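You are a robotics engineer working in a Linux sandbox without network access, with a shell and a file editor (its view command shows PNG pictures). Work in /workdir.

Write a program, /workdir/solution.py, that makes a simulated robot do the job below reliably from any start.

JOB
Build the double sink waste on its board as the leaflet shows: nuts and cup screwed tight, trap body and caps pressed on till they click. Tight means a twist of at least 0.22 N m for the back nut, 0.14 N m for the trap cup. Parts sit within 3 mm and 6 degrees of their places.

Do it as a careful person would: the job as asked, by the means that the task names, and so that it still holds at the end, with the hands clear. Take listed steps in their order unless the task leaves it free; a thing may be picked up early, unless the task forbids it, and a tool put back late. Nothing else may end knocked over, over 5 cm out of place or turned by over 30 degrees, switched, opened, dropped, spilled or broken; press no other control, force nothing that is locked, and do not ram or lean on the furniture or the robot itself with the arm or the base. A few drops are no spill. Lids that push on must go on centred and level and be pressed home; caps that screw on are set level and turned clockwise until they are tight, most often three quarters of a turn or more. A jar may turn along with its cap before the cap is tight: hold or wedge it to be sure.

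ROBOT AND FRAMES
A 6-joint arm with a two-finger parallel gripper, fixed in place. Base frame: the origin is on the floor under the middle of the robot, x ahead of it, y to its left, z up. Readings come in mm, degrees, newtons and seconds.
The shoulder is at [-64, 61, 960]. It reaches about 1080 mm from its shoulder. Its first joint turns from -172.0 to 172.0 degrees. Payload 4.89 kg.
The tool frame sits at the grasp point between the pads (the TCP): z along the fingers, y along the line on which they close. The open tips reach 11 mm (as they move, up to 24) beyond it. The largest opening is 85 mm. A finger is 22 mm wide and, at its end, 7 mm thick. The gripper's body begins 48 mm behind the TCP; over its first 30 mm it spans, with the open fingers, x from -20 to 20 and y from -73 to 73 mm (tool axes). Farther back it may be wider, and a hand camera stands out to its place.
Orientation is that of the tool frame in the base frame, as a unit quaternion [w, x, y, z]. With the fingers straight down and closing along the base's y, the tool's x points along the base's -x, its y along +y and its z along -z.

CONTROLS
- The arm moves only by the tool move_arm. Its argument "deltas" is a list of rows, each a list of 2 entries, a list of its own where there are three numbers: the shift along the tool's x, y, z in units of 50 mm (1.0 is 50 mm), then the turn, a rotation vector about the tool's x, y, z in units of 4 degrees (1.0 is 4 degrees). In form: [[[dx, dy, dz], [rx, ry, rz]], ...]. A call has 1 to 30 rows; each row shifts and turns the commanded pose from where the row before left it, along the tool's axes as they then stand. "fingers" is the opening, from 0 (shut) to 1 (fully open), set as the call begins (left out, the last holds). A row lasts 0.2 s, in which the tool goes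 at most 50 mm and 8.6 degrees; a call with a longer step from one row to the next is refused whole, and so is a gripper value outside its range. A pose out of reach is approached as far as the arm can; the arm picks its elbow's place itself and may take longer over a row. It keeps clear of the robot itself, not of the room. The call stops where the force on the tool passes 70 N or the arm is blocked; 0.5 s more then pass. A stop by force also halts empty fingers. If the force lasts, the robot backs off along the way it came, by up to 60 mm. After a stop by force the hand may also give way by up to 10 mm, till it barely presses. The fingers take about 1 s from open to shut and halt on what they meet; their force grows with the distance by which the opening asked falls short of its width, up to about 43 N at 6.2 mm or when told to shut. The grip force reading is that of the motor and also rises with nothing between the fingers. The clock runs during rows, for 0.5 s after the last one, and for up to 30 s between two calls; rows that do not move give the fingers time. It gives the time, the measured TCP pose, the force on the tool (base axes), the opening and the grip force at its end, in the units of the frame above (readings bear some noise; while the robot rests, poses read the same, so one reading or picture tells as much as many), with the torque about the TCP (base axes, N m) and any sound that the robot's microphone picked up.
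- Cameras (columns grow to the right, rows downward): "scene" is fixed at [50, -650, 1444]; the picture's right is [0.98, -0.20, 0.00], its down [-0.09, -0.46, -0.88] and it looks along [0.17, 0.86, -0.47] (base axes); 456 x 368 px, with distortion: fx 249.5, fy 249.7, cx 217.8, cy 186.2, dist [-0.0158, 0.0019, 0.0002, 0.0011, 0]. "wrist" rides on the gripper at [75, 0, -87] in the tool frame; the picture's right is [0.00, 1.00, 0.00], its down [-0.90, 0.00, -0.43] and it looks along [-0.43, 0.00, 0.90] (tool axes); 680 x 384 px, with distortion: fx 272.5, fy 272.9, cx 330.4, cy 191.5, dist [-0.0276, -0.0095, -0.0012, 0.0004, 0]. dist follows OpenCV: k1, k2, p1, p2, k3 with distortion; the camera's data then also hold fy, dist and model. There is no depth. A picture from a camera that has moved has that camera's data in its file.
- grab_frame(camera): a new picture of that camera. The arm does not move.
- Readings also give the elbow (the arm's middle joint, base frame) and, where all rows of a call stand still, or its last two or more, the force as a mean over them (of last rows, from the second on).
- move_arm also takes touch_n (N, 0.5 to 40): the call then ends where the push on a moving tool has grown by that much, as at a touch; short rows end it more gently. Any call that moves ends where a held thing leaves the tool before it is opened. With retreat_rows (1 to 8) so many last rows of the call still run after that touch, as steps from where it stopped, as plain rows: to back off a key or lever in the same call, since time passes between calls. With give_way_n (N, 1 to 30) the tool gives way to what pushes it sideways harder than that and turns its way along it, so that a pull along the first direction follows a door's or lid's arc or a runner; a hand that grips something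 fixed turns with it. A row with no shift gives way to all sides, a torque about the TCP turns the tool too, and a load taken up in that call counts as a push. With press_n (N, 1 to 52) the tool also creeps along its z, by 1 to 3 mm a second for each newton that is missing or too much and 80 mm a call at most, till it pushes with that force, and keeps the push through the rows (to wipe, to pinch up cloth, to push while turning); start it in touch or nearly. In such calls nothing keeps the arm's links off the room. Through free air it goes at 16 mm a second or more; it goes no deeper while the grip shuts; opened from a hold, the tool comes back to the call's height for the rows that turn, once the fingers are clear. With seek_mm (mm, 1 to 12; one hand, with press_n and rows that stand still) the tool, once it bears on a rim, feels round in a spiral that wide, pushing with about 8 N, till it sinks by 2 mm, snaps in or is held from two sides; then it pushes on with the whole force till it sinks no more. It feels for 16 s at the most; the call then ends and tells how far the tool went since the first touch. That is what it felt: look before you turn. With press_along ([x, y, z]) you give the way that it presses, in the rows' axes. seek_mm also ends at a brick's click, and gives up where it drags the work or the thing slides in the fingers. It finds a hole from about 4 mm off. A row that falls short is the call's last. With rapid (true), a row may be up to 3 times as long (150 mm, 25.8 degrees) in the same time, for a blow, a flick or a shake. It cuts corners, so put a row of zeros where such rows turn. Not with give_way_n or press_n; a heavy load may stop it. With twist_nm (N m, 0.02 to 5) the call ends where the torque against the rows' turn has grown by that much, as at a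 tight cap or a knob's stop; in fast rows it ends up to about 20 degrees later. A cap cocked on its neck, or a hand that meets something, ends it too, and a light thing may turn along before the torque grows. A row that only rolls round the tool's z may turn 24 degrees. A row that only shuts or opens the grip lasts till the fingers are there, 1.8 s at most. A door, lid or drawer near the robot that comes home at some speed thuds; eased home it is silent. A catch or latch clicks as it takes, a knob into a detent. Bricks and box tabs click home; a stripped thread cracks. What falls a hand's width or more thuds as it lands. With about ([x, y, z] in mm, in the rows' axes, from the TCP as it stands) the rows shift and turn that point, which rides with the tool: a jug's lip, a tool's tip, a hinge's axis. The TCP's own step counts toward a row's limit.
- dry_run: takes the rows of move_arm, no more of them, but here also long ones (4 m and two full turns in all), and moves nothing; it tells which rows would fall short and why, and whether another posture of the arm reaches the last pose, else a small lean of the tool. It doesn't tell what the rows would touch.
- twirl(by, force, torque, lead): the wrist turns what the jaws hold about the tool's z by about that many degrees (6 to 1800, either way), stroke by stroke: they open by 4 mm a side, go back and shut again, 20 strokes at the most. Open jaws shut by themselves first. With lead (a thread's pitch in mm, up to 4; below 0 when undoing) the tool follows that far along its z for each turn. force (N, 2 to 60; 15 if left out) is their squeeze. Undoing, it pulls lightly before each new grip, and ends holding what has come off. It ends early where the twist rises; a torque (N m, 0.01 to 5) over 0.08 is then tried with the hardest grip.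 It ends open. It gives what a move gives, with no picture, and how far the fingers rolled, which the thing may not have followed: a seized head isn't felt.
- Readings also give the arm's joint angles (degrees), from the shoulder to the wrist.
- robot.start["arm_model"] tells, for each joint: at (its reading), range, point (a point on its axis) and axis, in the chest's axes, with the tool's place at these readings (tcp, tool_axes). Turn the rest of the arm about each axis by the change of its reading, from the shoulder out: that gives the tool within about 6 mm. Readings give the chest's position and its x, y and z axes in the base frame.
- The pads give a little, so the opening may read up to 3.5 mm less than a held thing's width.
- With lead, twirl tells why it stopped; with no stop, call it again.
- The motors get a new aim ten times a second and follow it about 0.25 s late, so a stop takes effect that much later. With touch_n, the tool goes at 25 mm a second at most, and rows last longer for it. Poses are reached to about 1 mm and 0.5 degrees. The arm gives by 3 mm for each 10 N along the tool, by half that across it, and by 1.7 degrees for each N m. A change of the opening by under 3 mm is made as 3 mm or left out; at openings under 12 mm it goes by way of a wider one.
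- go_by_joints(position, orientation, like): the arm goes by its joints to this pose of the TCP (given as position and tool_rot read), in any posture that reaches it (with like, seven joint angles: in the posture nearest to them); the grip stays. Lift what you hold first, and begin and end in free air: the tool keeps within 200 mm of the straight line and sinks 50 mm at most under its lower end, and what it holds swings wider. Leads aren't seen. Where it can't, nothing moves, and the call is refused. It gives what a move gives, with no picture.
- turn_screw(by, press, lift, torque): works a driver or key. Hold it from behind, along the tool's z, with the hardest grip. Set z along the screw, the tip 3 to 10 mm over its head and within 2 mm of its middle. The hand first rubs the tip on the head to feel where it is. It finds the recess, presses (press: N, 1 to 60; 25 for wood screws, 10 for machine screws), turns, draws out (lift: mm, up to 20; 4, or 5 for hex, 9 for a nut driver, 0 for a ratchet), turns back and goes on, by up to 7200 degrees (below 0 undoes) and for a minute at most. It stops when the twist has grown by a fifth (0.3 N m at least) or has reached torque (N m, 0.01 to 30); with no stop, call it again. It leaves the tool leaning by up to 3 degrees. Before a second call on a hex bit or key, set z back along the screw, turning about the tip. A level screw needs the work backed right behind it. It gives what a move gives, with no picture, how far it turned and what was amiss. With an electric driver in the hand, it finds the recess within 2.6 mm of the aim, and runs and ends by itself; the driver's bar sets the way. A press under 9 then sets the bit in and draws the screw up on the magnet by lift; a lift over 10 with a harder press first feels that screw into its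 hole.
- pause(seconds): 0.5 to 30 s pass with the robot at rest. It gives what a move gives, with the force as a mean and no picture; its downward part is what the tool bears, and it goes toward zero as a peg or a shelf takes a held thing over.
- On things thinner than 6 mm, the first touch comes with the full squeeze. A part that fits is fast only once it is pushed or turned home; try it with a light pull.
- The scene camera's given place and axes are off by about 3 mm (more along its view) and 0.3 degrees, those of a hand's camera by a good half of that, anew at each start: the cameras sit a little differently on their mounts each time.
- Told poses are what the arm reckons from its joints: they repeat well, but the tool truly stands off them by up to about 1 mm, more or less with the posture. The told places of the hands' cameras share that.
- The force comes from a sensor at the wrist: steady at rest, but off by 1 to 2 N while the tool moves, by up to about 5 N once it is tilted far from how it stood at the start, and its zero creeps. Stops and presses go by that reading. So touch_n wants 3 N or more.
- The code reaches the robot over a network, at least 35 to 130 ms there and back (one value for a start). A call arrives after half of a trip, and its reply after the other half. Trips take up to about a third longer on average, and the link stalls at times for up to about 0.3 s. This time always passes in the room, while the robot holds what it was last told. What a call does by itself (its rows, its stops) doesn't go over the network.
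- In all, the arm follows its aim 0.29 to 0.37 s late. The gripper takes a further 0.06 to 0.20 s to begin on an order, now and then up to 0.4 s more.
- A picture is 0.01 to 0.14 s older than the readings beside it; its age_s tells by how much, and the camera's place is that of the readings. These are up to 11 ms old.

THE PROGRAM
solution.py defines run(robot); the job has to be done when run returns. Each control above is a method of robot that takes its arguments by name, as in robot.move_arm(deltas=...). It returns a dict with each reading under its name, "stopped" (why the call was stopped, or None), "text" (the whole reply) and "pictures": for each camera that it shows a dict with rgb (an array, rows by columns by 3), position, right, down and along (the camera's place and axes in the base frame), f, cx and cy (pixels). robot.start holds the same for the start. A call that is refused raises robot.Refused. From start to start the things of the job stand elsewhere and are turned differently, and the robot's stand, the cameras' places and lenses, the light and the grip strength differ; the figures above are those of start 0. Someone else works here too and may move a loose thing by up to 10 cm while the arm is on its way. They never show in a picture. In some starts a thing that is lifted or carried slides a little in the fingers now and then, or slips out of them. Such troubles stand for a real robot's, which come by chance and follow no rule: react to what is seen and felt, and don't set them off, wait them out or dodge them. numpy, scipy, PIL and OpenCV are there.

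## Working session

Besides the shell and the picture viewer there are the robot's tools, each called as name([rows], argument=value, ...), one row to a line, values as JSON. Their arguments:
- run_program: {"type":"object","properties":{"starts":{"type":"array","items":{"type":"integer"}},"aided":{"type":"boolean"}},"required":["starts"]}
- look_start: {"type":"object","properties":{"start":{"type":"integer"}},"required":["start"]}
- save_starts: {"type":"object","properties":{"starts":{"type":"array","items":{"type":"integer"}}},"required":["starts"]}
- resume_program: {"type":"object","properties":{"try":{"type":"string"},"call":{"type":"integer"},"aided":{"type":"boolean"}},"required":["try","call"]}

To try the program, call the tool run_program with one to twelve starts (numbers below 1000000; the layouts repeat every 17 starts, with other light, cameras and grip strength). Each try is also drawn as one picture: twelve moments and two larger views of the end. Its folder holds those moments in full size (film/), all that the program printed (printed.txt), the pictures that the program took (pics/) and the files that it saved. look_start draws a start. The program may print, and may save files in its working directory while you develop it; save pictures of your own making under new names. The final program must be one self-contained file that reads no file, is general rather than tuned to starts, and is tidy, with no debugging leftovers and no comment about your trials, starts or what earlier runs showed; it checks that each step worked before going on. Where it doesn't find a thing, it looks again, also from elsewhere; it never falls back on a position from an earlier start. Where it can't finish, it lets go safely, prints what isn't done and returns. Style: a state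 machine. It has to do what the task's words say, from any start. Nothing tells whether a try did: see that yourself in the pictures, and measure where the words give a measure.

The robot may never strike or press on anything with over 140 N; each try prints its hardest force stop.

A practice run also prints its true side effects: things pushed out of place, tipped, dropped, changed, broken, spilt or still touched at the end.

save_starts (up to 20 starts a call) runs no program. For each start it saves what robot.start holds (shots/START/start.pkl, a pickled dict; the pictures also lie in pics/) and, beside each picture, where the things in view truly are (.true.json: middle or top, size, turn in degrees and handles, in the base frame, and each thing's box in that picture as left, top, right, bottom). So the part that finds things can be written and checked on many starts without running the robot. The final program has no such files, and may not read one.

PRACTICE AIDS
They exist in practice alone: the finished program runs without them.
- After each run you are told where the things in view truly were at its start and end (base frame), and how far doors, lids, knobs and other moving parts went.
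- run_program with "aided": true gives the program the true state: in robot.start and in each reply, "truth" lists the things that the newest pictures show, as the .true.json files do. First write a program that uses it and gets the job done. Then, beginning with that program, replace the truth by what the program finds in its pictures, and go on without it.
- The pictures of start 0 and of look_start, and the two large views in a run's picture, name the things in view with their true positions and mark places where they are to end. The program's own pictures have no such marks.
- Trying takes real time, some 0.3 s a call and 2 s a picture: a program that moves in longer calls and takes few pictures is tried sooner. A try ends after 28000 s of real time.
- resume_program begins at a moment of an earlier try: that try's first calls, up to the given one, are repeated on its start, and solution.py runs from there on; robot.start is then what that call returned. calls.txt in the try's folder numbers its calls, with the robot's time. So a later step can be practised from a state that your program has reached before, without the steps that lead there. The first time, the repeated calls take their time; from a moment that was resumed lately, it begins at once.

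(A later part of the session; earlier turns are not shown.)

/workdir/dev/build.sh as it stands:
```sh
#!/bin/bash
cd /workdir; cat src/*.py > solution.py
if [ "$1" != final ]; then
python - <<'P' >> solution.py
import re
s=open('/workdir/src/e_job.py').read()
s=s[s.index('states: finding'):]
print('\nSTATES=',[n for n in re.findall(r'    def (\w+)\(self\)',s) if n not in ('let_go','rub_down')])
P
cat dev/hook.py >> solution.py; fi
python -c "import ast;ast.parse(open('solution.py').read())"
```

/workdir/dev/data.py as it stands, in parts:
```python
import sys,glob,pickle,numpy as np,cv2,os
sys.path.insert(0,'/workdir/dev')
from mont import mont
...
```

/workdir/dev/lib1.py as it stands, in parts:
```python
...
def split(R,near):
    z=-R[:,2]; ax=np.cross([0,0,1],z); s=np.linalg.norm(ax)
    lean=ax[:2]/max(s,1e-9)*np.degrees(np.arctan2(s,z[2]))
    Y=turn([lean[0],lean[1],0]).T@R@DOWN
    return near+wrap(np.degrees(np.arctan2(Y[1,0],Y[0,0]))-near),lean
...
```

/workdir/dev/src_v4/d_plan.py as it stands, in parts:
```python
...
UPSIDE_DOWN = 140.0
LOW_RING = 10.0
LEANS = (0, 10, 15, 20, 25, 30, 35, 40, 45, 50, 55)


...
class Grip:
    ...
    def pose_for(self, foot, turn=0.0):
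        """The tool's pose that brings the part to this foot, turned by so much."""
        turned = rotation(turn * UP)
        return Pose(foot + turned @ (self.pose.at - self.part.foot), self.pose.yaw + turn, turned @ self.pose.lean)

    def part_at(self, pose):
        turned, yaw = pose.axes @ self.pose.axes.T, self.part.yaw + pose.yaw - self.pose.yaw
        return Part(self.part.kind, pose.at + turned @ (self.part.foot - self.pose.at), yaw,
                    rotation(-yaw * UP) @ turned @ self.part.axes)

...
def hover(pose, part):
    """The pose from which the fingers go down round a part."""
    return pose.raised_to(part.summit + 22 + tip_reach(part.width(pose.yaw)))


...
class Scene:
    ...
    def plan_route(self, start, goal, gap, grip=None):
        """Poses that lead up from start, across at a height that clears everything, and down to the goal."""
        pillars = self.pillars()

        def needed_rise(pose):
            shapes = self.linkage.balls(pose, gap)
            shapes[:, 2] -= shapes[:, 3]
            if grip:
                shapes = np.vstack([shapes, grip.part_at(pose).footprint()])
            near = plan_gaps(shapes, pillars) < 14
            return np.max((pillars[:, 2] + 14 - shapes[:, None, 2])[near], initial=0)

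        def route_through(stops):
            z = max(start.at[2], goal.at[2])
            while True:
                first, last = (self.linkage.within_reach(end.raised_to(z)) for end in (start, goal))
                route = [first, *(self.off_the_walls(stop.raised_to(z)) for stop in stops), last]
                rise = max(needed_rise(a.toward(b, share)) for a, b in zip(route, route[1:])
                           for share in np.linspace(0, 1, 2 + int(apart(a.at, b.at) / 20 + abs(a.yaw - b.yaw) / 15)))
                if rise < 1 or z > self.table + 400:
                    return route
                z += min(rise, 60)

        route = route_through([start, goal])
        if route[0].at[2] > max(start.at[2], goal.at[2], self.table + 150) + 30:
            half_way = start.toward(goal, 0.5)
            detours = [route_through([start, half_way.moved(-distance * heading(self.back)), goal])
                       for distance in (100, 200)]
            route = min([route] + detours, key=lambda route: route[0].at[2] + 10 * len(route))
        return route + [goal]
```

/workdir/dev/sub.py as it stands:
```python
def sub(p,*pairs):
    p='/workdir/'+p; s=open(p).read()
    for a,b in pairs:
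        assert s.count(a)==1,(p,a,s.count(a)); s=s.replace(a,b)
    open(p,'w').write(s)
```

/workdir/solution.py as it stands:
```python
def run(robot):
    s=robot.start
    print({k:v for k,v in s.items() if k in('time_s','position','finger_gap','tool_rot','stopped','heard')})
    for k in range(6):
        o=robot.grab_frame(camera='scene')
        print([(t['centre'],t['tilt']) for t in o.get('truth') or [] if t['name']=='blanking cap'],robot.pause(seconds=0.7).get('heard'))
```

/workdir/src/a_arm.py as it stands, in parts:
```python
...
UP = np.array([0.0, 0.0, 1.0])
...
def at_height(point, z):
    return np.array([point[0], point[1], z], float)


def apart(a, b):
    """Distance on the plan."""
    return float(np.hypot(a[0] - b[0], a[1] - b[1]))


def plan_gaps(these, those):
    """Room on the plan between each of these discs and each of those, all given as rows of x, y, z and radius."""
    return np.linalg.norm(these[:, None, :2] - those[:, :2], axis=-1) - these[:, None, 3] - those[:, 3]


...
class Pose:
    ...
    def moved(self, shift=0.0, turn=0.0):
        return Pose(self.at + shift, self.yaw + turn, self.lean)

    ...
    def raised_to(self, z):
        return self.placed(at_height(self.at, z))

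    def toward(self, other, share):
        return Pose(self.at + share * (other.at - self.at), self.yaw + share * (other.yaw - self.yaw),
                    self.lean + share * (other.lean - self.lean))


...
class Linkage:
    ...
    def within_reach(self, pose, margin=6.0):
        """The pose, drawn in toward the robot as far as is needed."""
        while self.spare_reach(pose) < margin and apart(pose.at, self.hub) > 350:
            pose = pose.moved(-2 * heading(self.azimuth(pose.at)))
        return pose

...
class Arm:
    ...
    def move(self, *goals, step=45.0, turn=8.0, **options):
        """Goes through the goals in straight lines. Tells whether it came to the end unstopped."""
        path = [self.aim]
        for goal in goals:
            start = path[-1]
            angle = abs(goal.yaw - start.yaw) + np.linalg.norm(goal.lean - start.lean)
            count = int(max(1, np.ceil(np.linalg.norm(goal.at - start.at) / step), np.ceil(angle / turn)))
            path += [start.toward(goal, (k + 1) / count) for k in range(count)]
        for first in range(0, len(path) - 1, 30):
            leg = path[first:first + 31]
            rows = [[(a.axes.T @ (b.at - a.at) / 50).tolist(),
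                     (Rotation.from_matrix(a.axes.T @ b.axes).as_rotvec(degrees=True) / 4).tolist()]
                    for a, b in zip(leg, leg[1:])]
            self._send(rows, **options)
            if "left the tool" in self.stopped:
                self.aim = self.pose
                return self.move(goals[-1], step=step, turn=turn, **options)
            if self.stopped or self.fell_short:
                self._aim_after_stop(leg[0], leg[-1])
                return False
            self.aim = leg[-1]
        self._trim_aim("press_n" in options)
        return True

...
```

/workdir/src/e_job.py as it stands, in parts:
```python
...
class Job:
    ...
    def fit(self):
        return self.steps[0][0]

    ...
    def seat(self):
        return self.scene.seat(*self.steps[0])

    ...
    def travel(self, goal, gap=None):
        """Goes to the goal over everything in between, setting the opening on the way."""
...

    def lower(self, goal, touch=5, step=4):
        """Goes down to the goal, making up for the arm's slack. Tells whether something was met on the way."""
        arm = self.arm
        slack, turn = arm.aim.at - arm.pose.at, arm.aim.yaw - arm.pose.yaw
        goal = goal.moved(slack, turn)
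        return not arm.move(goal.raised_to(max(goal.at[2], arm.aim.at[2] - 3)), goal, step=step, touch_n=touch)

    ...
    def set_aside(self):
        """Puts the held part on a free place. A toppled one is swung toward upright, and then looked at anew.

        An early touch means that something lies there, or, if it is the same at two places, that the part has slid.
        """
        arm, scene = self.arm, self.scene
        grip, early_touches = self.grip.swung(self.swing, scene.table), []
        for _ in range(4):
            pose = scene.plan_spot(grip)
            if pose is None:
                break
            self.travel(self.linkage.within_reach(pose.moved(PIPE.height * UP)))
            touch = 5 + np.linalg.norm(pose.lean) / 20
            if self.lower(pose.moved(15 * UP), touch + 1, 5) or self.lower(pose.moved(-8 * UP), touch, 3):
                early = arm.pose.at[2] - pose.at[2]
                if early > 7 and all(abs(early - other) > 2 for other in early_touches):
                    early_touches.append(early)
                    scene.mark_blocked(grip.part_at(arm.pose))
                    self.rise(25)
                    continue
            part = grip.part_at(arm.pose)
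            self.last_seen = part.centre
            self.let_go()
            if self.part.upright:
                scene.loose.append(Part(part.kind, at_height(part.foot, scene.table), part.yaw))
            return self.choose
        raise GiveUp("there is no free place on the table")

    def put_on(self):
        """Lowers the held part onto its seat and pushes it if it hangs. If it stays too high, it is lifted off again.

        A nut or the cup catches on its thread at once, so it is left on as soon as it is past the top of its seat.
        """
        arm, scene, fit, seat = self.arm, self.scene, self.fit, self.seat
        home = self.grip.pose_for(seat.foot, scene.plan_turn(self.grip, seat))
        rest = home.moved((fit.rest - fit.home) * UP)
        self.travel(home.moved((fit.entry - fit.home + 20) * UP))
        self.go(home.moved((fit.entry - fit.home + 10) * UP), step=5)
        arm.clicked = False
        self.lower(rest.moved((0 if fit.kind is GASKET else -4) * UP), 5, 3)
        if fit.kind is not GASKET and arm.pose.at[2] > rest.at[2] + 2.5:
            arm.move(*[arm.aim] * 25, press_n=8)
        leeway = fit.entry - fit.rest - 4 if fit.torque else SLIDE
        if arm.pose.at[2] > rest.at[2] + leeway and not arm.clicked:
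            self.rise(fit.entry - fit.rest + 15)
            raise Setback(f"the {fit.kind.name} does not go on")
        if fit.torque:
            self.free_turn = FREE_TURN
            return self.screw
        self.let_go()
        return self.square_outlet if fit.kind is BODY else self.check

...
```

```bash
cd /workdir && cp -r src dev/src_v5 && cat > /tmp/e3.py <<'E'
import sys; sys.path.insert(0,'/workdir/dev')
from sub import sub
sub('src/d_plan.py',
('''LOW_RING = 10.0
''','''LOW_RING = 10.0
MAY_BE_MOVED = 100.0
'''),
('''        """Poses that lead up from start, across at a height that clears everything, and down to the goal."""
        pillars = self.pillars()
''','''        """Poses that lead up from start, across at a height that clears everything, and down to the goal.

        A held part also clears the table, and all places to which someone may have moved a loose part.
        """
        pillars, room = self.pillars(), 18 if grip else 14
        if grip:
            widened = [part.pillars() + (0, 0, 0, MAY_BE_MOVED) for part in self.loose]
            pillars = np.vstack([pillars, (*self.middle, 2000), *widened])
'''),
('''            near = plan_gaps(shapes, pillars) < 14
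            return np.max((pillars[:, 2] + 14 - shapes[:, None, 2])[near], initial=0)
''','''            near = plan_gaps(shapes, pillars) < room
            return np.max((pillars[:, 2] + room - shapes[:, None, 2])[near], initial=0)
'''),
('''                           for share in np.linspace(0, 1, 2 + int(apart(a.at, b.at) / 20 + abs(a.yaw - b.yaw) / 15)))
''','''                           for share in np.linspace(0, 1, 2 + int(apart(a.at, b.at) / 20 + a.angle_to(b) / 15)))
'''),
('''        return route + [goal]
''','''        return route + [goal]

    def plan_stage(self, start, goal, grip):
        """A pose on the way up to which the held part can be carried well below the route's height; or None."""
        height, best, best_gain = self.plan_route(start, goal, grip.width, grip)[0].at[2], None, 500
        for share in np.linspace(0.2, 0.9, 8):
            stop = start.toward(goal, share).raised_to(start.at[2])
            stage = self.plan_route(start, stop, grip.width, grip)[-3]
            gain = (height - stage.at[2] - 15) * apart(start.at, stage.at)
            if gain > best_gain:
                best, best_gain = stage, gain
        return best
'''))
sub('src/a_arm.py',
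('''    def toward(self, other, share):''','''    def angle_to(self, other):
        return abs(other.yaw - self.yaw) + np.linalg.norm(other.lean - self.lean)

    def toward(self, other, share):'''),
('''            angle = abs(goal.yaw - start.yaw) + np.linalg.norm(goal.lean - start.lean)
            count = int(max(1, np.ceil(np.linalg.norm(goal.at - start.at) / step), np.ceil(angle / turn)))
''','''            count = int(np.ceil(max(1, np.linalg.norm(goal.at - start.at) / step, start.angle_to(goal) / turn)))
'''))
sub('src/e_job.py',
('''    def lower(self, goal, touch=5, step=4):''','''    def carry(self, goal):
        """Takes the held part to the goal, no higher than it has to be on the way."""
        stage = self.scene.plan_stage(self.arm.aim, goal, self.grip)
        if stage:
            self.travel(stage)
        self.travel(goal)

    def lower(self, goal, touch=5, step=4):'''),
('''            self.travel(self.linkage.within_reach(pose.moved(PIPE.height * UP)))
''','''            above = pose.moved(25 * UP)
            self.carry(scene.plan_route(above, above, grip.width, self.grip)[-2])
'''),
('''        self.travel(home.moved((fit.entry - fit.home + 20) * UP))
''','''        self.carry(home.moved((fit.entry - fit.home + 20) * UP))
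'''))
E
python /tmp/e3.py; awk 'length>120' src/*.py; cat /tmp/pl.py | head -60
```

```text
import sys,time; sys.path.insert(0,'/workdir/dev')
from data import *
for n in range(int(sys.argv[1]),17,2):
    d=dataset(n); st=pickle.load(open(f'/workdir/shots/{n}/start.pkl','rb')); K=Linkage(st); t0=time.time()
    tops=d['tops'].copy(); tops[:,2]=795; S=Scene(K,tops)
    V=[P['view'] for P in d['pics'] if P['tag'] in('survey','over')]; pal=palette_of(d)
    S.leaflet=find_leaflet(V,pal,S.middle,S.back)
    S.edge=find_table_edge(V,pal,S.middle)
    S.loose=[true_part(t) for t in d['things'] if t['name']!='leaflet']; s=''
    rel=lambda p:((p-S.middle)@rotation(S.back*UP))[:2].round()
    for p in list(S.loose):
        g=S.plain_grip(p); w=S.in_the_way(p)
        if g is None or w:
            g=S.any_grip(p)
            s+=f'\n    {p.kind.name} way={w} {g and (round(g[0]),g[1])}'
            if g:
                G=Grip(p,grip_pose(p,*g[:2])); s+=' room %.0f'%clearance(K.balls(G.pose,p.kind.width+13),S.pillars(p)); S.loose.remove(p); t1=time.time(); sp=S.plan_spot(G)
                if sp is None: s+=' NO SPOT'; continue
                R=S.plan_route(hover(G.pose,p),sp.moved(92*UP),p.kind.width,G); q=G.part_at(sp)
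                s+=' from %s to %s z %.0f n%d %.1fs'%(rel(p.foot),rel(q.foot),R[0].at[2],len(R),time.time()-t1); S.loose.append(Part(p.kind,at_height(q.foot,S.table),q.yaw))
    s+='\n   '
    for f in LEAFLET:
        for side in f.sides:
            seat=S.seat(f,side); p=min([p for p in S.loose if p.kind is f.kind],key=lambda p:apart(p.foot,K.hub))
            g=S.plain_grip(p,seat)
            if g is None: s+=' NOGRIP '+p.kind.name; continue
            G=Grip(p,grip_pose(p,*g[:2])); room=clearance(K.balls(G.pose,p.kind.width+13),S.pillars(p)); S.loose.remove(p); tn=S.plan_turn(G,seat)
            R=S.plan_route(hover(G.pose,p),G.pose_for(at_height(seat.foot,720+f.entry+20),tn),p.kind.width,G)
            s+=' %s r%.0f +%.0f%s'%(p.kind.name.split()[-1][:3],room,R[0].at[2]-R[-1].at[2],'d' if len(R)>5 else '')
            S.built.append(seat)
    print(n,'%.0fs'%(time.time()-t0),s,flush=True)
```

```bash
cd /workdir && dev/build.sh final && export OMP_NUM_THREADS=1 OPENBLAS_NUM_THREADS=1 && python - <<'E'
s=open('/tmp/pl.py').read()
s=s.replace("R=S.plan_route(hover(G.pose,p),sp.moved(92*UP),p.kind.width,G); q=G.part_at(sp)","A=G.pose.moved(25*UP); B=S.plan_route(sp.moved(25*UP),sp.moved(25*UP),G.width,G)[-2]; q=G.part_at(sp); R=S.plan_route(A,B,G.width,G)")
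s=s.replace("s+=' from %s to %s z %.0f n%d %.1fs'%(rel(p.foot),rel(q.foot),R[0].at[2],len(R),time.time()-t1)","s+=' from %s to %s %s %.1fs'%(rel(p.foot),rel(q.foot),desc(A,B,G),time.time()-t1)")
s=s.replace("R=S.plan_route(hover(G.pose,p),G.pose_for(at_height(seat.foot,720+f.entry+20),tn),p.kind.width,G)","A=G.pose.moved(25*UP); B=G.pose_for(at_height(seat.foot,720+f.entry+20),tn)")
s=s.replace("s+=' %s r%.0f +%.0f%s'%(p.kind.name.split()[-1][:3],room,R[0].at[2]-R[-1].at[2],'d' if len(R)>5 else '')","s+=' %s %s'%(p.kind.name.split()[-1][:3],desc(A,B,G))")
s=s.replace("for n in range","""def desc(A,B,G):
    st=S.plan_stage(A,B,G); h=lambda P:'%.0f'%(P.at[2]-G.pose.at[2])
    if st is None: return h(S.plan_route(A,B,G.width,G)[0])
    return '%s(%.0f/%.0f)%s'%(h(st),apart(A.at,st.at),apart(st.at,B.at),h(S.plan_route(st,B,G.width,G)[0]))
for n in range""",1)
open('/tmp/pl2.py','w').write(s)
E
(python /tmp/pl2.py 0 > /tmp/o0 2>&1 & python /tmp/pl2.py 1 > /tmp/o1 2>&1; wait); cat /tmp/o0 /tmp/o1 | cut -c1-260
```

```text
0 30s 
    trap body way=False (-132, 10) room 68 from [ 88. 248.] to [  5. 230.] 103 4.0s
    gas 40(36/83)102 gas 109 nut 64(104/104)102 nut 86(131/87)109 rin 40(55/82)102 rin 43(84/84)109 pip 95 cap 68(57/133)160 cap 86(28/65)160 bod 63(46/184)167 tub 67(59/137)214 cup 37(164/164)240
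2 29s 
    trap body way=False (-132, 10) room 91 from [ 81. 342.] to [ 35. 305.] 102 2.3s
    gas 67(192/82)95 gas 86(122/122)109 nut 40(52/79)95 nut 36(63/95)109 rin 40(53/79)95 rin 109 pip 95 cap 86(38/90)160 cap 68(51/77)160 bod 25(92/215)167 tub 67(223/149)214 cup 25(152/228)240
4 34s 
    gas 40(108/162)109 gas 86(127/85)109 nut 84(59/137)109 nut 86(149/99)109 rin 40(84/84)109 rin 64(86/346)109 pip 95 cap 40(32/74)160 cap 86(27/106)160 bod 36(80/187)167 tub 67(56/131)214 cup 103(200/133)240
6 41s 
    twin pipe way=True (94, 0) room 20 from [-5. 65.] to [-85. 320.] 93 6.9s
    back nut way=False (-134, 10) room 63 from [172. 333.] to [ 35. 290.] 109 1.0s
    gas 67(207/89)95 gas 102 nut 67(47/70)95 nut 109 rin 40(56/85)95 rin 102 pip 95 cap 61(49/73)160 cap 101(64/149)164 bod 25(147/221)167 tub 67(208/139)214 cup 80(74/172)240
8 27s 
    trap body way=False (-131, 10) room 93 from [ 26. 361.] to [-55. 335.] 33 0.5s
    gas 40(129/86)109 gas 84(96/383)109 nut 109 nut 102 rin 40(35/82)109 rin 102 pip 64(37/86)95 cap 49(119/79)160 cap 67(149/149)164 bod 36(102/238)167 tub 85(72/168)214 cup 40(170/170)240
10 37s 
    gasket way=False (-125, 30) room 50 from [  7. 382.] to [-70. 230.] 74 0.8s
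    back nut way=False (-131, 10) room 27 from [ 11. 248.] to [-130. -145.] 96 1.1s
    trap body way=False (-135, 45) room 27 from [172. 283.] to [ 200. -295.] 109 7.6s
    gas 36(171/114)109 gas 40(56/83)102 nut 64(197/85)109 nut 64(172/114)109 rin 74(69/104)102 rin 36(102/102)108 pip 95 cap 68(30/70)160 cap 25(43/100)160 bod 67(214/143)167 tub 36(124/186)214 cup 40(104/157)240
12 32s 
    seal ring way=False (-119, 25) room 19 from [118. 186.] to [-100.  215.] 102 0.9s
    back nut way=False (204, 30) room 25 from [ 33. 306.] to [-160.  275.] 86 0.6s
    trap body way=False (-125, 10) room 73 from [-89. 338.] to [ 110. -310.] 36(135/542)109 4.9s
    gas 40(76/76)109 gas 109 nut 86(227/97)109 nut 39(138/92)102 rin 67(66/66)109 rin 36(43/101)108 pip 95 cap 68(43/100)164 cap 25(28/112)160 bod 64(132/197)167 tub 40(75/174)214 cup 63(166/166)240
14 20s 
    gas 40(89/89)102 gas 40(52/78)109 nut 67(111/167)102 nut 109 rin 40(55/82)102 rin 35(141/141)109 pip 95 cap 67(143/143)160 cap 94(48/111)160 bod 36(139/209)167 tub 67(122/184)214 cup 161(135/90)240
16 25s 
    back nut way=False (-135, 20) room 72 from [117. 337.] to [-40. 320.] 25(31/125)86 0.6s
    gas 86(156/104)109 gas 109 nut 67(68/68)109 nut 86(128/86)109 rin 109 rin 109 pip 95 cap 67(46/69)160 cap 86(22/87)160 bod 40(48/192)167 tub 67(153/153)214 cup 161(136/91)240
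1 27s 
    trap body way=False (-135, 25) room 66 from [121. 302.] to [-130.    5.] 41(78/310)77 3.5s
    gas 64(68/102)109 gas 35(74/111)102 nut 109 nut 102 rin 109 rin 41(147/98)102 pip 40(23/90)95 cap 93(51/119)164 cap 86(72/107)160 bod 64(39/91)167 tub 40(42/98)214 cup 40(184/184)240
3 34s 
    trap body way=False (-145, 10) room 36 from [155. 269.] to [ 95. 260.] 102 2.6s
    gas 36(26/105)102 gas 109 nut 75(114/267)109 nut 67(88/353)109 rin 67(76/76)102 rin 86(100/150)109 pip 95 cap 35(91/136)164 cap 68(35/82)160 bod 64(111/166)167 tub 67(179/119)214 cup 161(147/98)240
5 31s 
    gas 64(186/124)109 gas 84(93/374)109 nut 86(79/317)109 nut 109 rin 67(74/74)109 rin 36(98/98)102 pip 95 cap 68(104/104)160 cap 68(91/213)164 bod 58(169/169)167 tub 101(48/72)214 cup 161(146/98)240
7 37s 
    seal ring way=False (-124, 10) room 65 from [-110.  376.] to [-130.  320.] 74 0.6s
    trap body way=False (-134, 30) room 81 from [ 77. 323.] to [  95. -220.] 109 7.1s
    gas 102 gas 40(89/89)109 nut 74(115/172)102 nut 109 rin 38(74/111)102 rin 33(99/148)109 pip 95 cap 35(41/96)160 cap 32(38/89)160 bod 67(72/168)167 tub 67(185/185)214 cup 73(136/204)240
9 41s 
    trap body way=True (-33, 0) room 33 from [-39. 201.] to [-42. 240.] 102 4.7s
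    gas 64(76/76)109 gas 86(192/82)109 nut 67(189/126)109 nut 109 rin 36(97/97)109 rin 67(97/386)109 pip 95 cap 86(163/163)164 cap 68(49/114)164 bod 39(49/195)167 tub 40(112/168)214 cup 40(77/180)240
11 32s 
    trap body way=False (-142, 40) room 54 from [181. 329.] to [-25. 290.] 34 1.3s
    gas 67(91/91)109 gas 102 nut 36(96/96)109 nut 106 rin 64(135/90)109 rin 86(116/78)108 pip 95 cap 63(31/72)160 cap 68(115/267)164 bod 36(87/204)167 tub 67(206/206)214 cup 40(95/142)240
13 27s 
    twin pipe way=True (6, 0) room 44 from [ 74. 105.] to [110. 110.] 67 0.6s
    back nut way=False (-132, 10) room 37 from [ 83. 331.] to [ 35. 305.] 102 0.5s
    gas 95 gas 86(101/152)109 nut 67(220/94)95 nut 109 rin 36(65/97)95 rin 109 pip 67(47/109)95 cap 74(104/104)160 cap 68(112/261)164 bod 36(80/186)167 tub 67(129/194)214 cup 100(45/104)240
15 25s 
    trap body way=False (195, 10) room 28 from [165. 243.] to [110. 215.] 84 0.7s
    gas 67(56/84)109 gas 86(110/73)109 nut 42(76/178)109 nut 109 rin 67(118/118)109 rin 86(181/78)109 pip 95 cap 35(127/190)164 cap 32(63/146)160 bod 40(72/169)167 tub 85(169/169)214 cup 40(68/158)240
```

```bash
cd /workdir && cat > /tmp/e4.py <<'E'
import sys; sys.path.insert(0,'/workdir/dev')
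from sub import sub
sub('src/d_plan.py',
('''MAY_BE_MOVED = 100.0
''','''WIDE_BERTH = 40.0
'''),
('''        A held part also clears the table, and all places to which someone may have moved a loose part.
''','''        A held part also clears the table, and gives a wide berth to loose parts, which someone may have moved.
'''),
('(0, 0, 0, MAY_BE_MOVED)','(0, 0, 0, WIDE_BERTH)'))
E
python /tmp/e4.py; dev/build.sh final; export OMP_NUM_THREADS=1 OPENBLAS_NUM_THREADS=1; (python /tmp/pl2.py 0 > /tmp/o0 2>&1 & python /tmp/pl2.py 1 > /tmp/o1 2>&1; wait); cat /tmp/o0 /tmp/o1 | grep -v "^    gas [0-9]" | grep -v "^[0-9]" | cut -c1-160; grep -h "^    gas [0-9]" /tmp/o0 | head -4; dev/build.sh
```

```text
    trap body way=False (-132, 10) room 68 from [ 88. 248.] to [  5. 230.] 84 0.8s
    trap body way=False (-132, 10) room 91 from [ 81. 342.] to [ 35. 305.] 25(24/35)82 0.5s
    twin pipe way=True (94, 0) room 20 from [-5. 65.] to [-85. 320.] 93 12.0s
    back nut way=False (-134, 10) room 63 from [172. 333.] to [ 35. 290.] 47(71/71)102 0.7s
    trap body way=False (-131, 10) room 93 from [ 26. 361.] to [-55. 335.] 25 0.6s
    gasket way=False (-125, 30) room 50 from [  7. 382.] to [-70. 230.] 33 0.5s
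    back nut way=False (-131, 10) room 27 from [ 11. 248.] to [-130. -145.] 93 1.9s
    trap body way=False (-135, 45) room 27 from [172. 283.] to [ 200. -295.] 102 10.1s
    seal ring way=False (-119, 25) room 19 from [118. 186.] to [-100.  215.] 84 1.0s
    back nut way=False (204, 30) room 25 from [ 33. 306.] to [-160.  275.] 86 1.0s
    trap body way=False (-125, 10) room 73 from [-89. 338.] to [ 110. -310.] 36(135/542)93 7.5s
    back nut way=False (-135, 20) room 72 from [117. 337.] to [-40. 320.] 25(125/31)86 0.6s
    trap body way=False (-135, 25) room 66 from [121. 302.] to [-130.    5.] 40(116/271)93 2.4s
    trap body way=False (-145, 10) room 36 from [155. 269.] to [ 95. 260.] 25(24/36)69 0.8s
    seal ring way=False (-124, 10) room 65 from [-110.  376.] to [-130.  320.] 33 0.4s
    trap body way=False (-134, 30) room 81 from [ 77. 323.] to [  95. -220.] 93 7.5s
    trap body way=True (-33, 0) room 33 from [-39. 201.] to [-42. 240.] 40 1.0s
    trap body way=False (-142, 40) room 54 from [181. 329.] to [-25. 290.] 34 1.6s
    twin pipe way=True (6, 0) room 44 from [ 74. 105.] to [110. 110.] 67 1.1s
    back nut way=False (-132, 10) room 37 from [ 83. 331.] to [ 35. 305.] 78 0.7s
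    trap body way=False (195, 10) room 28 from [165. 243.] to [110. 215.] 25 0.6s
    gas 40(47/71)95 gas 95 nut 36(104/104)95 nut 95 rin 40(55/82)95 rin 40(84/84)95 pip 64(35/82)95 cap 68(57/133)160 cap 68(28/65)160 bod 63(46/184)167 tub 63(59/137)214 cup 37(164/164)240
    gas 64(192/82)95 gas 40(171/73)95 nut 40(52/79)95 nut 36(63/95)106 rin 40(53/79)95 rin 36(66/99)95 pip 95 cap 86(38/90)160 cap 68(51/77)160 bod 25(92/215)167 tub 36(186/186)214 cup 25(152/228)240
    gas 40(189/81)95 gas 40(127/85)95 nut 67(78/118)95 nut 95 rin 40(84/84)95 rin 25(86/346)95 pip 64(33/78)95 cap 40(32/74)160 cap 71(27/106)160 bod 36(80/187)167 tub 62(56/131)214 cup 103(200/133)240
    gas 67(207/89)95 gas 33(34/135)95 nut 65(47/70)95 nut 102 rin 40(56/85)95 rin 34(68/101)95 pip 95 cap 61(49/73)160 cap 101(64/149)164 bod 25(147/221)167 tub 67(208/139)214 cup 80(74/172)240
```

run_program(starts=[138,139,140,141,142,143,144,145,146,147,148,149], aided=false)

```text
start 138: the program ran to its end; ended at 820 s after 406 calls; force stops 0; side effects: none; picture: runs/060_start138/film.png
truly, at the start (base frame, mm): twin pipe middle [769.0, 387.0, 766.0], turned -85.0 degrees; gasket middle [553.0, 630.0, 724.0], turned -88.0 degrees; seal ring middle [569.0, 547.0, 724.0], turned -173.0 degrees; gasket middle [553.0, -62.0, 724.0], turned -94.0 degrees; seal ring middle [572.0, 93.0, 724.0], turned -67.0 degrees; dip tube middle [786.0, -50.0, 743.0], turned 33.0 degrees; back nut middle [512.0, 464.0, 727.0], turned 163.0 degrees; blanking cap middle [560.0, 312.0, 729.0], turned 20.0 degrees; back nut middle [531.0, 211.0, 727.0], turned -86.0 degrees; blanking cap middle [533.0, 385.0, 729.0], turned -99.0 degrees; trap body middle [754.0, 635.0, 754.0], turned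 -121.0 degrees; trap cup middle [669.0, -79.0, 744.0], turned -149.0 degrees
truly, at the end (base frame, mm): twin pipe middle [660.0, 300.0, 821.0], turned -90.0 degrees; gasket middle [660.0, 410.0, 746.0], turned -82.0 degrees; gasket middle [660.0, 191.0, 746.0], turned -101.0 degrees; seal ring middle [660.0, 190.0, 771.0], turned -68.0 degrees; back nut middle [660.0, 410.0, 757.0], turned 152.0 degrees; blanking cap middle [660.0, 232.0, 855.0], turned 20.0 degrees; back nut middle [660.0, 190.0, 757.0], turned -94.0 degrees; blanking cap middle [660.0, 368.0, 855.0], turned -100.0 degrees; trap body middle [675.0, 300.0, 880.0], turned -90.0 degrees; trap cup middle [660.0, 300.0, 927.0], turned -150.0 degrees; leaflet middle [924.0, 213.0, 853.0], turned -89.0 degrees
calls 406 time 820.1 cpu 82

start 139: the program ran to its end; ended at 934 s after 444 calls; force stops 0; side effects: none; picture: runs/060_start139/film.png
truly, at the start (base frame, mm): twin pipe middle [824.0, 246.0, 766.0], turned -85.0 degrees; gasket middle [588.0, 139.0, 724.0], turned -56.0 degrees; seal ring middle [722.0, 561.0, 724.0], turned 53.0 degrees; gasket middle [805.0, -23.0, 724.0], turned -10.0 degrees; seal ring middle [566.0, 43.0, 724.0], turned -22.0 degrees; dip tube middle [558.0, -56.0, 743.0], turned 33.0 degrees; back nut middle [612.0, 459.0, 727.0], turned -168.0 degrees; blanking cap middle [549.0, 292.0, 729.0], turned 142.0 degrees; back nut middle [790.0, -123.0, 727.0], turned -131.0 degrees; blanking cap middle [605.0, 217.0, 729.0], turned -21.0 degrees; trap body middle [854.0, 478.0, 754.0], turned 54.0 degrees; trap cup middle [666.0, -40.0, 744.0], turned 108.0 degrees
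truly, at the end (base frame, mm): twin pipe middle [710.0, 200.0, 821.0], turned -90.0 degrees; gasket middle [710.0, 90.0, 746.0], turned -57.0 degrees; back nut middle [710.0, 90.0, 757.0], turned -177.0 degrees; blanking cap middle [710.0, 132.0, 855.0], turned 142.0 degrees; back nut middle [710.0, 310.0, 757.0], turned -140.0 degrees; blanking cap middle [710.0, 268.0, 855.0], turned -21.0 degrees; trap body middle [725.0, 200.0, 880.0], turned -90.0 degrees; trap cup middle [710.0, 200.0, 927.0], turned 107.0 degrees; leaflet middle [984.0, 200.0, 853.0], turned -90.0 degrees
pick: the gasket is not where it was
calls 444 time 933.8 cpu 93

start 140: the program ran to its end; ended at 830 s after 396 calls; force stops 0; side effects: none; picture: runs/060_start140/film.png
truly, at the start (base frame, mm): twin pipe middle [821.0, 256.0, 766.0], turned -90.0 degrees; gasket middle [599.0, 540.0, 724.0], turned -9.0 degrees; seal ring middle [578.0, 245.0, 724.0], turned -29.0 degrees; gasket middle [601.0, 386.0, 724.0], turned 9.0 degrees; seal ring middle [708.0, -73.0, 724.0], turned -69.0 degrees; dip tube middle [800.0, 86.0, 743.0], turned -114.0 degrees; back nut middle [680.0, 606.0, 727.0], turned -90.0 degrees; blanking cap middle [610.0, 148.0, 729.0], turned -60.0 degrees; back nut middle [814.0, -27.0, 727.0], turned -15.0 degrees; blanking cap middle [703.0, 450.0, 729.0], turned -169.0 degrees; trap body middle [786.0, 511.0, 754.0], turned 51.0 degrees; trap cup middle [918.0, -11.0, 744.0], turned 18.0 degrees
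truly, at the end (base frame, mm): twin pipe middle [710.0, 250.0, 821.0], turned -90.0 degrees; gasket middle [710.0, 360.0, 746.0], turned -6.0 degrees; gasket middle [710.0, 140.0, 746.0], turned 9.0 degrees; seal ring middle [710.0, 360.0, 771.0], turned -69.0 degrees; back nut middle [710.0, 360.0, 757.0], turned -99.0 degrees; blanking cap middle [710.0, 182.0, 855.0], turned -61.0 degrees; back nut middle [710.0, 140.0, 757.0], turned -26.0 degrees; blanking cap middle [710.0, 318.0, 856.0], turned -170.0 degrees; trap body middle [725.0, 250.0, 880.0], turned -91.0 degrees; trap cup middle [710.0, 250.0, 927.0], turned 12.0 degrees; leaflet middle [976.0, 285.0, 853.0], turned -91.0 degrees
calls 396 time 829.6 cpu 81

start 141: the program ran to its end; ended at 869 s after 418 calls; force stops 0; side effects: none; picture: runs/060_start141/film.png
truly, at the start (base frame, mm): twin pipe middle [724.0, 231.0, 766.0], turned -95.0 degrees; gasket middle [478.0, 422.0, 724.0], turned 94.0 degrees; seal ring middle [512.0, 531.0, 724.0], turned -135.0 degrees; gasket middle [645.0, -105.0, 724.0], turned -113.0 degrees; seal ring middle [471.0, 88.0, 724.0], turned 163.0 degrees; dip tube middle [490.0, 233.0, 743.0], turned 124.0 degrees; back nut middle [602.0, 537.0, 727.0], turned 73.0 degrees; blanking cap middle [446.0, 313.0, 729.0], turned -31.0 degrees; back nut middle [826.0, -60.0, 727.0], turned -135.0 degrees; blanking cap middle [691.0, 25.0, 729.0], turned -9.0 degrees; trap body middle [771.0, 553.0, 754.0], turned -97.0 degrees; trap cup middle [616.0, 7.0, 744.0], turned -133.0 degrees
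truly, at the end (base frame, mm): twin pipe middle [610.0, 250.0, 821.0], turned -90.0 degrees; gasket middle [611.0, 140.0, 746.0], turned 98.0 degrees; seal ring middle [610.0, 360.0, 771.0], turned -134.0 degrees; gasket middle [610.0, 360.0, 746.0], turned -119.0 degrees; back nut middle [610.0, 140.0, 757.0], turned 64.0 degrees; blanking cap middle [610.0, 182.0, 855.0], turned -31.0 degrees; back nut middle [610.0, 360.0, 757.0], turned -142.0 degrees; blanking cap middle [610.0, 318.0, 855.0], turned -9.0 degrees; trap body middle [625.0, 250.0, 880.0], turned -90.0 degrees; trap cup middle [610.0, 250.0, 927.0], turned -133.0 degrees; leaflet middle [884.0, 250.0, 853.0], turned -90.0 degrees
calls 418 time 868.6 cpu 85

start 142: the program ran to its end; ended at 898 s after 446 calls; force stops 0; side effects: none; picture: runs/060_start142/film.png
truly, at the start (base frame, mm): twin pipe middle [605.0, 365.0, 766.0], turned 4.0 degrees; gasket middle [722.0, 536.0, 724.0], turned -109.0 degrees; seal ring middle [448.0, 457.0, 724.0], turned 126.0 degrees; gasket middle [782.0, -51.0, 724.0], turned -37.0 degrees; seal ring middle [507.0, 286.0, 724.0], turned -176.0 degrees; dip tube middle [830.0, 32.0, 743.0], turned -124.0 degrees; back nut middle [782.0, 633.0, 727.0], turned 31.0 degrees; blanking cap middle [505.0, 170.0, 729.0], turned -30.0 degrees; back nut middle [557.0, 86.0, 727.0], turned 178.0 degrees; blanking cap middle [719.0, 185.0, 729.0], turned -27.0 degrees; trap body middle [595.0, 679.0, 754.0], turned 41.0 degrees; trap cup middle [681.0, 65.0, 744.0], turned -126.0 degrees
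truly, at the end (base frame, mm): twin pipe middle [610.0, 300.0, 821.0], turned -90.0 degrees; gasket middle [610.0, 409.0, 746.0], turned -125.0 degrees; seal ring middle [610.0, 410.0, 771.0], turned 126.0 degrees; gasket middle [610.0, 190.0, 746.0], turned -31.0 degrees; back nut middle [610.0, 410.0, 757.0], turned 140.0 degrees; blanking cap middle [610.0, 232.0, 855.0], turned -30.0 degrees; back nut middle [610.0, 190.0, 757.0], turned 170.0 degrees; blanking cap middle [610.0, 368.0, 855.0], turned -48.0 degrees; trap body middle [625.0, 300.0, 880.0], turned -91.0 degrees; trap cup middle [610.0, 300.0, 927.0], turned -127.0 degrees; leaflet middle [876.0, 293.0, 853.0], turned -89.0 degrees
calls 446 time 897.5 cpu 95

start 143: the program ran to its end; ended at 1041 s after 497 calls; force stops 0; side effects: none; picture: runs/060_start143/film.png
truly, at the start (base frame, mm): twin pipe middle [865.0, 415.0, 766.0], turned -89.0 degrees; gasket middle [601.0, 541.0, 724.0], turned 38.0 degrees; gasket middle [692.0, 100.0, 724.0], turned 2.0 degrees; seal ring middle [581.0, 189.0, 724.0], turned -62.0 degrees; dip tube middle [877.0, -1.0, 743.0], turned 108.0 degrees; back nut middle [700.0, 586.0, 727.0], turned 155.0 degrees; blanking cap middle [630.0, 323.0, 729.0], turned -21.0 degrees; back nut middle [637.0, -20.0, 727.0], turned 132.0 degrees; blanking cap middle [634.0, 401.0, 729.0], turned 18.0 degrees; trap body middle [822.0, 671.0, 754.0], turned 94.0 degrees; trap cup middle [762.0, 9.0, 744.0], turned -97.0 degrees
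truly, at the end (base frame, mm): twin pipe middle [760.0, 350.0, 821.0], turned -90.0 degrees; back nut middle [760.0, 460.0, 757.0], turned 145.0 degrees; blanking cap middle [760.0, 282.0, 855.0], turned -22.0 degrees; back nut middle [760.0, 240.0, 757.0], turned 123.0 degrees; blanking cap middle [760.0, 418.0, 855.0], turned 18.0 degrees; trap body middle [775.0, 350.0, 880.0], turned -90.0 degrees; trap cup middle [760.0, 350.0, 927.0], turned -97.0 degrees; leaflet middle [1034.0, 350.0, 853.0], turned -90.0 degrees
pick: the gasket is not where it was
calls 497 time 1040.5 cpu 139

start 144: the program ran to its end; ended at 870 s after 417 calls; force stops 0; side effects: none; picture: runs/060_start144/film.png
truly, at the start (base frame, mm): twin pipe middle [828.0, 265.0, 766.0], turned -83.0 degrees; gasket middle [578.0, 360.0, 724.0], turned -150.0 degrees; seal ring middle [623.0, 512.0, 724.0], turned 21.0 degrees; gasket middle [776.0, -63.0, 724.0], turned 60.0 degrees; seal ring middle [593.0, 201.0, 724.0], turned 158.0 degrees; dip tube middle [750.0, 64.0, 743.0], turned -121.0 degrees; back nut middle [749.0, 522.0, 727.0], turned 105.0 degrees; blanking cap middle [527.0, 156.0, 729.0], turned 71.0 degrees; back nut middle [829.0, 37.0, 727.0], turned -18.0 degrees; blanking cap middle [581.0, 100.0, 729.0], turned -35.0 degrees; trap body middle [724.0, 653.0, 754.0], turned 127.0 degrees; trap cup middle [572.0, -10.0, 744.0], turned -113.0 degrees
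truly, at the end (base frame, mm): twin pipe middle [710.0, 300.0, 821.0], turned -90.0 degrees; seal ring middle [710.0, 411.0, 771.0], turned 20.0 degrees; back nut middle [710.0, 410.0, 757.0], turned 94.0 degrees; blanking cap middle [709.0, 232.0, 856.0], turned 71.0 degrees; back nut middle [710.0, 190.0, 757.0], turned -26.0 degrees; blanking cap middle [710.0, 368.0, 855.0], turned -36.0 degrees; trap body middle [725.0, 300.0, 880.0], turned -90.0 degrees; trap cup middle [710.0, 300.0, 927.0], turned -113.0 degrees; leaflet middle [984.0, 300.0, 853.0], turned -90.0 degrees
calls 417 time 869.9 cpu 87

start 145: the program ran to its end; ended at 888 s after 416 calls; force stops 0; side effects: none; picture: runs/060_start145/film.png
truly, at the start (base frame, mm): twin pipe middle [587.0, -568.0, 766.0], turned -138.0 degrees; gasket middle [719.0, -189.0, 724.0], turned -47.0 degrees; seal ring middle [443.0, -388.0, 724.0], turned -149.0 degrees; gasket middle [295.0, -503.0, 724.0], turned 144.0 degrees; seal ring middle [238.0, -766.0, 724.0], turned 20.0 degrees; dip tube middle [237.0, -593.0, 743.0], turned -168.0 degrees; back nut middle [771.0, -401.0, 727.0], turned 36.0 degrees; blanking cap middle [388.0, -474.0, 729.0], turned -30.0 degrees; back nut middle [140.0, -718.0, 727.0], turned -28.0 degrees; blanking cap middle [569.0, -245.0, 729.0], turned 48.0 degrees; trap body middle [621.0, -346.0, 754.0], turned -158.0 degrees; trap cup middle [402.0, -740.0, 744.0], turned 135.0 degrees
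truly, at the end (base frame, mm): twin pipe middle [502.0, -502.0, 821.0], turned -135.0 degrees; back nut middle [580.0, -424.0, 757.0], turned 25.0 degrees; blanking cap middle [551.0, -454.0, 855.0], turned -31.0 degrees; back nut middle [424.0, -580.0, 757.0], turned -36.0 degrees; blanking cap middle [454.0, -550.0, 856.0], turned 48.0 degrees; trap body middle [513.0, -512.0, 880.0], turned -135.0 degrees; trap cup middle [502.0, -502.0, 927.0], turned 135.0 degrees; leaflet middle [646.0, -736.0, 853.0], turned -134.0 degrees
calls 416 time 888.1 cpu 84

start 146: the program ran to its end; ended at 941 s after 454 calls; force stops 0; side effects: none; picture: runs/060_start146/film.png
truly, at the start (base frame, mm): twin pipe middle [835.0, 399.0, 766.0], turned 95.0 degrees; gasket middle [717.0, 782.0, 724.0], turned 92.0 degrees; seal ring middle [560.0, 650.0, 724.0], turned -116.0 degrees; gasket middle [583.0, 545.0, 724.0], turned -131.0 degrees; seal ring middle [717.0, 118.0, 724.0], turned -171.0 degrees; dip tube middle [629.0, 102.0, 743.0], turned 95.0 degrees; back nut middle [721.0, 648.0, 727.0], turned -179.0 degrees; blanking cap middle [574.0, 423.0, 729.0], turned -4.0 degrees; back nut middle [552.0, 57.0, 727.0], turned -95.0 degrees; blanking cap middle [610.0, 335.0, 729.0], turned -14.0 degrees; trap body middle [869.0, 677.0, 754.0], turned 115.0 degrees; trap cup middle [840.0, 174.0, 744.0], turned -173.0 degrees
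truly, at the end (base frame, mm): twin pipe middle [710.0, 400.0, 821.0], turned 90.0 degrees; gasket middle [710.0, 290.0, 746.0], turned 97.0 degrees; seal ring middle [711.0, 510.0, 771.0], turned -116.0 degrees; gasket middle [710.0, 510.0, 746.0], turned -129.0 degrees; back nut middle [710.0, 510.0, 757.0], turned 173.0 degrees; blanking cap middle [710.0, 468.0, 855.0], turned -5.0 degrees; back nut middle [710.0, 290.0, 757.0], turned -105.0 degrees; blanking cap middle [710.0, 333.0, 856.0], turned -14.0 degrees; trap body middle [725.0, 401.0, 880.0], turned -90.0 degrees; trap cup middle [710.0, 400.0, 927.0], turned -174.0 degrees; leaflet middle [984.0, 400.0, 853.0], turned -90.0 degrees
calls 454 time 940.9 cpu 95

start 147: the program ran to its end; ended at 843 s after 417 calls; force stops 0; side effects: none; picture: runs/060_start147/film.png
truly, at the start (base frame, mm): twin pipe middle [879.0, 242.0, 766.0], turned -85.0 degrees; gasket middle [674.0, 620.0, 724.0], turned 97.0 degrees; seal ring middle [580.0, 433.0, 724.0], turned -46.0 degrees; gasket middle [701.0, -33.0, 724.0], turned 8.0 degrees; seal ring middle [622.0, -39.0, 724.0], turned -12.0 degrees; dip tube middle [719.0, -161.0, 743.0], turned 31.0 degrees; back nut middle [790.0, 456.0, 727.0], turned 66.0 degrees; blanking cap middle [674.0, 125.0, 729.0], turned 176.0 degrees; back nut middle [632.0, 284.0, 727.0], turned -39.0 degrees; blanking cap middle [791.0, -63.0, 729.0], turned 175.0 degrees; trap body middle [930.0, 589.0, 754.0], turned 45.0 degrees; trap cup middle [890.0, 52.0, 744.0], turned -172.0 degrees
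truly, at the end (base frame, mm): twin pipe middle [760.0, 250.0, 821.0], turned -90.0 degrees; gasket middle [760.0, 360.0, 746.0], turned 91.0 degrees; seal ring middle [760.0, 361.0, 771.0], turned -46.0 degrees; gasket middle [760.0, 140.0, 746.0], turned 17.0 degrees; back nut middle [760.0, 360.0, 757.0], turned 54.0 degrees; blanking cap middle [760.0, 182.0, 855.0], turned 175.0 degrees; back nut middle [760.0, 140.0, 757.0], turned -48.0 degrees; blanking cap middle [760.0, 318.0, 855.0], turned 175.0 degrees; trap body middle [775.0, 250.0, 880.0], turned -90.0 degrees; trap cup middle [760.0, 250.0, 927.0], turned -172.0 degrees; leaflet middle [1034.0, 250.0, 853.0], turned -90.0 degrees
calls 417 time 842.6 cpu 88

start 148: the program ran to its end; ended at 925 s after 450 calls; force stops 0; side effects: none; picture: runs/060_start148/film.png
truly, at the start (base frame, mm): twin pipe middle [880.0, 390.0, 766.0], turned -85.0 degrees; gasket middle [624.0, 359.0, 724.0], turned 157.0 degrees; seal ring middle [878.0, 586.0, 724.0], turned -107.0 degrees; gasket middle [763.0, 160.0, 724.0], turned 59.0 degrees; seal ring middle [645.0, 224.0, 724.0], turned 32.0 degrees; dip tube middle [837.0, 163.0, 743.0], turned -76.0 degrees; back nut middle [793.0, 706.0, 727.0], turned -37.0 degrees; blanking cap middle [673.0, 445.0, 729.0], turned 178.0 degrees; back nut middle [841.0, -24.0, 727.0], turned 174.0 degrees; blanking cap middle [629.0, 519.0, 729.0], turned -37.0 degrees; trap body middle [678.0, 750.0, 754.0], turned -30.0 degrees; trap cup middle [645.0, 88.0, 744.0], turned 173.0 degrees
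truly, at the end (base frame, mm): twin pipe middle [760.0, 400.0, 821.0], turned -90.0 degrees; seal ring middle [761.0, 510.0, 771.0], turned -107.0 degrees; gasket middle [760.0, 509.0, 746.0], turned 59.0 degrees; back nut middle [760.0, 290.0, 757.0], turned -46.0 degrees; blanking cap middle [760.0, 332.0, 856.0], turned 177.0 degrees; back nut middle [760.0, 510.0, 757.0], turned 162.0 degrees; blanking cap middle [760.0, 468.0, 855.0], turned -37.0 degrees; trap body middle [775.0, 400.0, 880.0], turned -90.0 degrees; trap cup middle [760.0, 400.0, 927.0], turned 173.0 degrees; leaflet middle [1034.0, 400.0, 853.0], turned -90.0 degrees
calls 450 time 925.3 cpu 94

start 149: the program ran to its end; ended at 1024 s after 496 calls; force stops 0; side effects: none; picture: runs/060_start149/film.png
truly, at the start (base frame, mm): twin pipe middle [734.0, 405.0, 766.0], turned -84.0 degrees; gasket middle [572.0, 647.0, 724.0], turned -38.0 degrees; seal ring middle [622.0, 513.0, 724.0], turned -176.0 degrees; gasket middle [547.0, 418.0, 724.0], turned 97.0 degrees; seal ring middle [527.0, 282.0, 724.0], turned -153.0 degrees; dip tube middle [650.0, -23.0, 743.0], turned 110.0 degrees; back nut middle [743.0, 631.0, 727.0], turned 32.0 degrees; blanking cap middle [492.0, 353.0, 729.0], turned -80.0 degrees; back nut middle [748.0, -111.0, 727.0], turned -171.0 degrees; blanking cap middle [715.0, 0.0, 729.0], turned -66.0 degrees; trap body middle [532.0, 522.0, 754.0], turned 157.0 degrees; trap cup middle [772.0, 202.0, 744.0], turned -162.0 degrees
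truly, at the end (base frame, mm): twin pipe middle [660.0, 300.0, 821.0], turned -90.0 degrees; seal ring middle [660.0, 410.0, 771.0], turned -175.0 degrees; back nut middle [660.0, 410.0, 757.0], turned 11.0 degrees; blanking cap middle [660.0, 232.0, 855.0], turned -80.0 degrees; back nut middle [660.0, 190.0, 757.0], turned 180.0 degrees; blanking cap middle [660.0, 368.0, 855.0], turned -67.0 degrees; trap body middle [675.0, 300.0, 880.0], turned -88.0 degrees; trap cup middle [660.0, 300.0, 927.0], turned -162.0 degrees; leaflet middle [931.0, 272.0, 853.0], turned -90.0 degrees
set_aside: the part slipped out of the fingers
pick: the trap cup is not where it was
calls 496 time 1023.5 cpu 103
```

```bash
cd /workdir && python /tmp/audit.py 060 | cut -c1-900; cat dev/build.sh; dev/build.sh final; wc solution.py; tail -30 solution.py; grep -n -E "pickle|open\(|STATES|truth|start0|\.json|import " solution.py
```

```text
max force 28.8
twist back nut 24 0.5 0.74
twist trap cup 12 0.45 1.36
share trap body [0.73 0.88 0.99]
share gasket [0.65 0.68 0.9 ]
share back nut [0.79 0.89 0.97]
share seal ring [0.75 0.76 0.88]
share twin pipe [0.51 0.55 0.68]
share blanking cap [0.67 0.78 0.98]
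share dip tube [0.72 0.79 0.92]
share trap cup [0.58 0.67 0.87]
feels gasket {1: 1, 3: 21, 5: 2}
feels back nut {1: 24}
feels seal ring {1: 24}
feels twin pipe {1: 12}
feels blanking cap {1: 24}
feels trap body {1: 12}
feels dip tube {1: 12}
feels trap cup {1: 12}
{('check', 'blanking cap', 'snap'): 17, ('check', 'trap body', 'snap'): 12, ('put_on', 'blanking cap', 'snap'): 7}
#!/bin/bash
cd /workdir; cat src/*.py > solution.py
if [ "$1" != final ]; then
python - <<'P' >> solution.py
import re
s=open('/workdir/src/e_job.py').read()
s=s[s.index('states: finding'):]
print('\nSTATES=',[n for n in re.findall(r'    def (\w+)\(self\)',s) if n not in ('let_go','rub_down')])
P
cat dev/hook.py >> solution.py; fi
python -c "import ast;ast.parse(open('solution.py').read())"
 1739 10122 85118 solution.py
        plan = scene.plain_grip(self.part)
        if plan and kind is not GASKET:
            pose = grip_pose(self.part, plan[0])
            self.go(pose.raised_to(above[2]), gap=kind.width + ROOM_ROUND_PART)
            self.go_round_part(pose)
            self.take_hold(pose)
            if arm.move(arm.aim.moved((fit.entry - fit.home + 15) * UP), step=2, touch_n=12):
                return self.set_aside
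            arm.clicked = True
            self.let_go()
        return self.screw if fit.torque else self.check

    def finish(self):
        """Puts down whatever is still held and takes the hand clear."""
        arm = self.arm
        try:
            if arm.holding:
                self.set_aside()
        except Exception as reason:
            print(f"set_aside: {reason}")
            if arm.holding:
                arm.holding = False
                arm.move(arm.aim.raised_to(self.scene.table), step=5, touch_n=6)
            arm.set_gap(arm.gap + ROOM_ROUND_PART)
        arm.move(self.linkage.within_reach(arm.aim.raised_to(max(arm.aim.at[2], USUAL_TABLE_HEIGHT + 340))))
        return None


def run(robot):
    Job(robot).run()
6:import copy
7:from dataclasses import dataclass, field
9:import cv2
10:import numpy as np
11:from scipy import ndimage
12:from scipy.spatial.transform import Rotation
809:        guesses = [guess for guess in guess_places(model, views, palette, half_width, 150) if is_open(guess)]
1025:    def is_open(self, part):
1471:                if part and scene.is_open(part):
```

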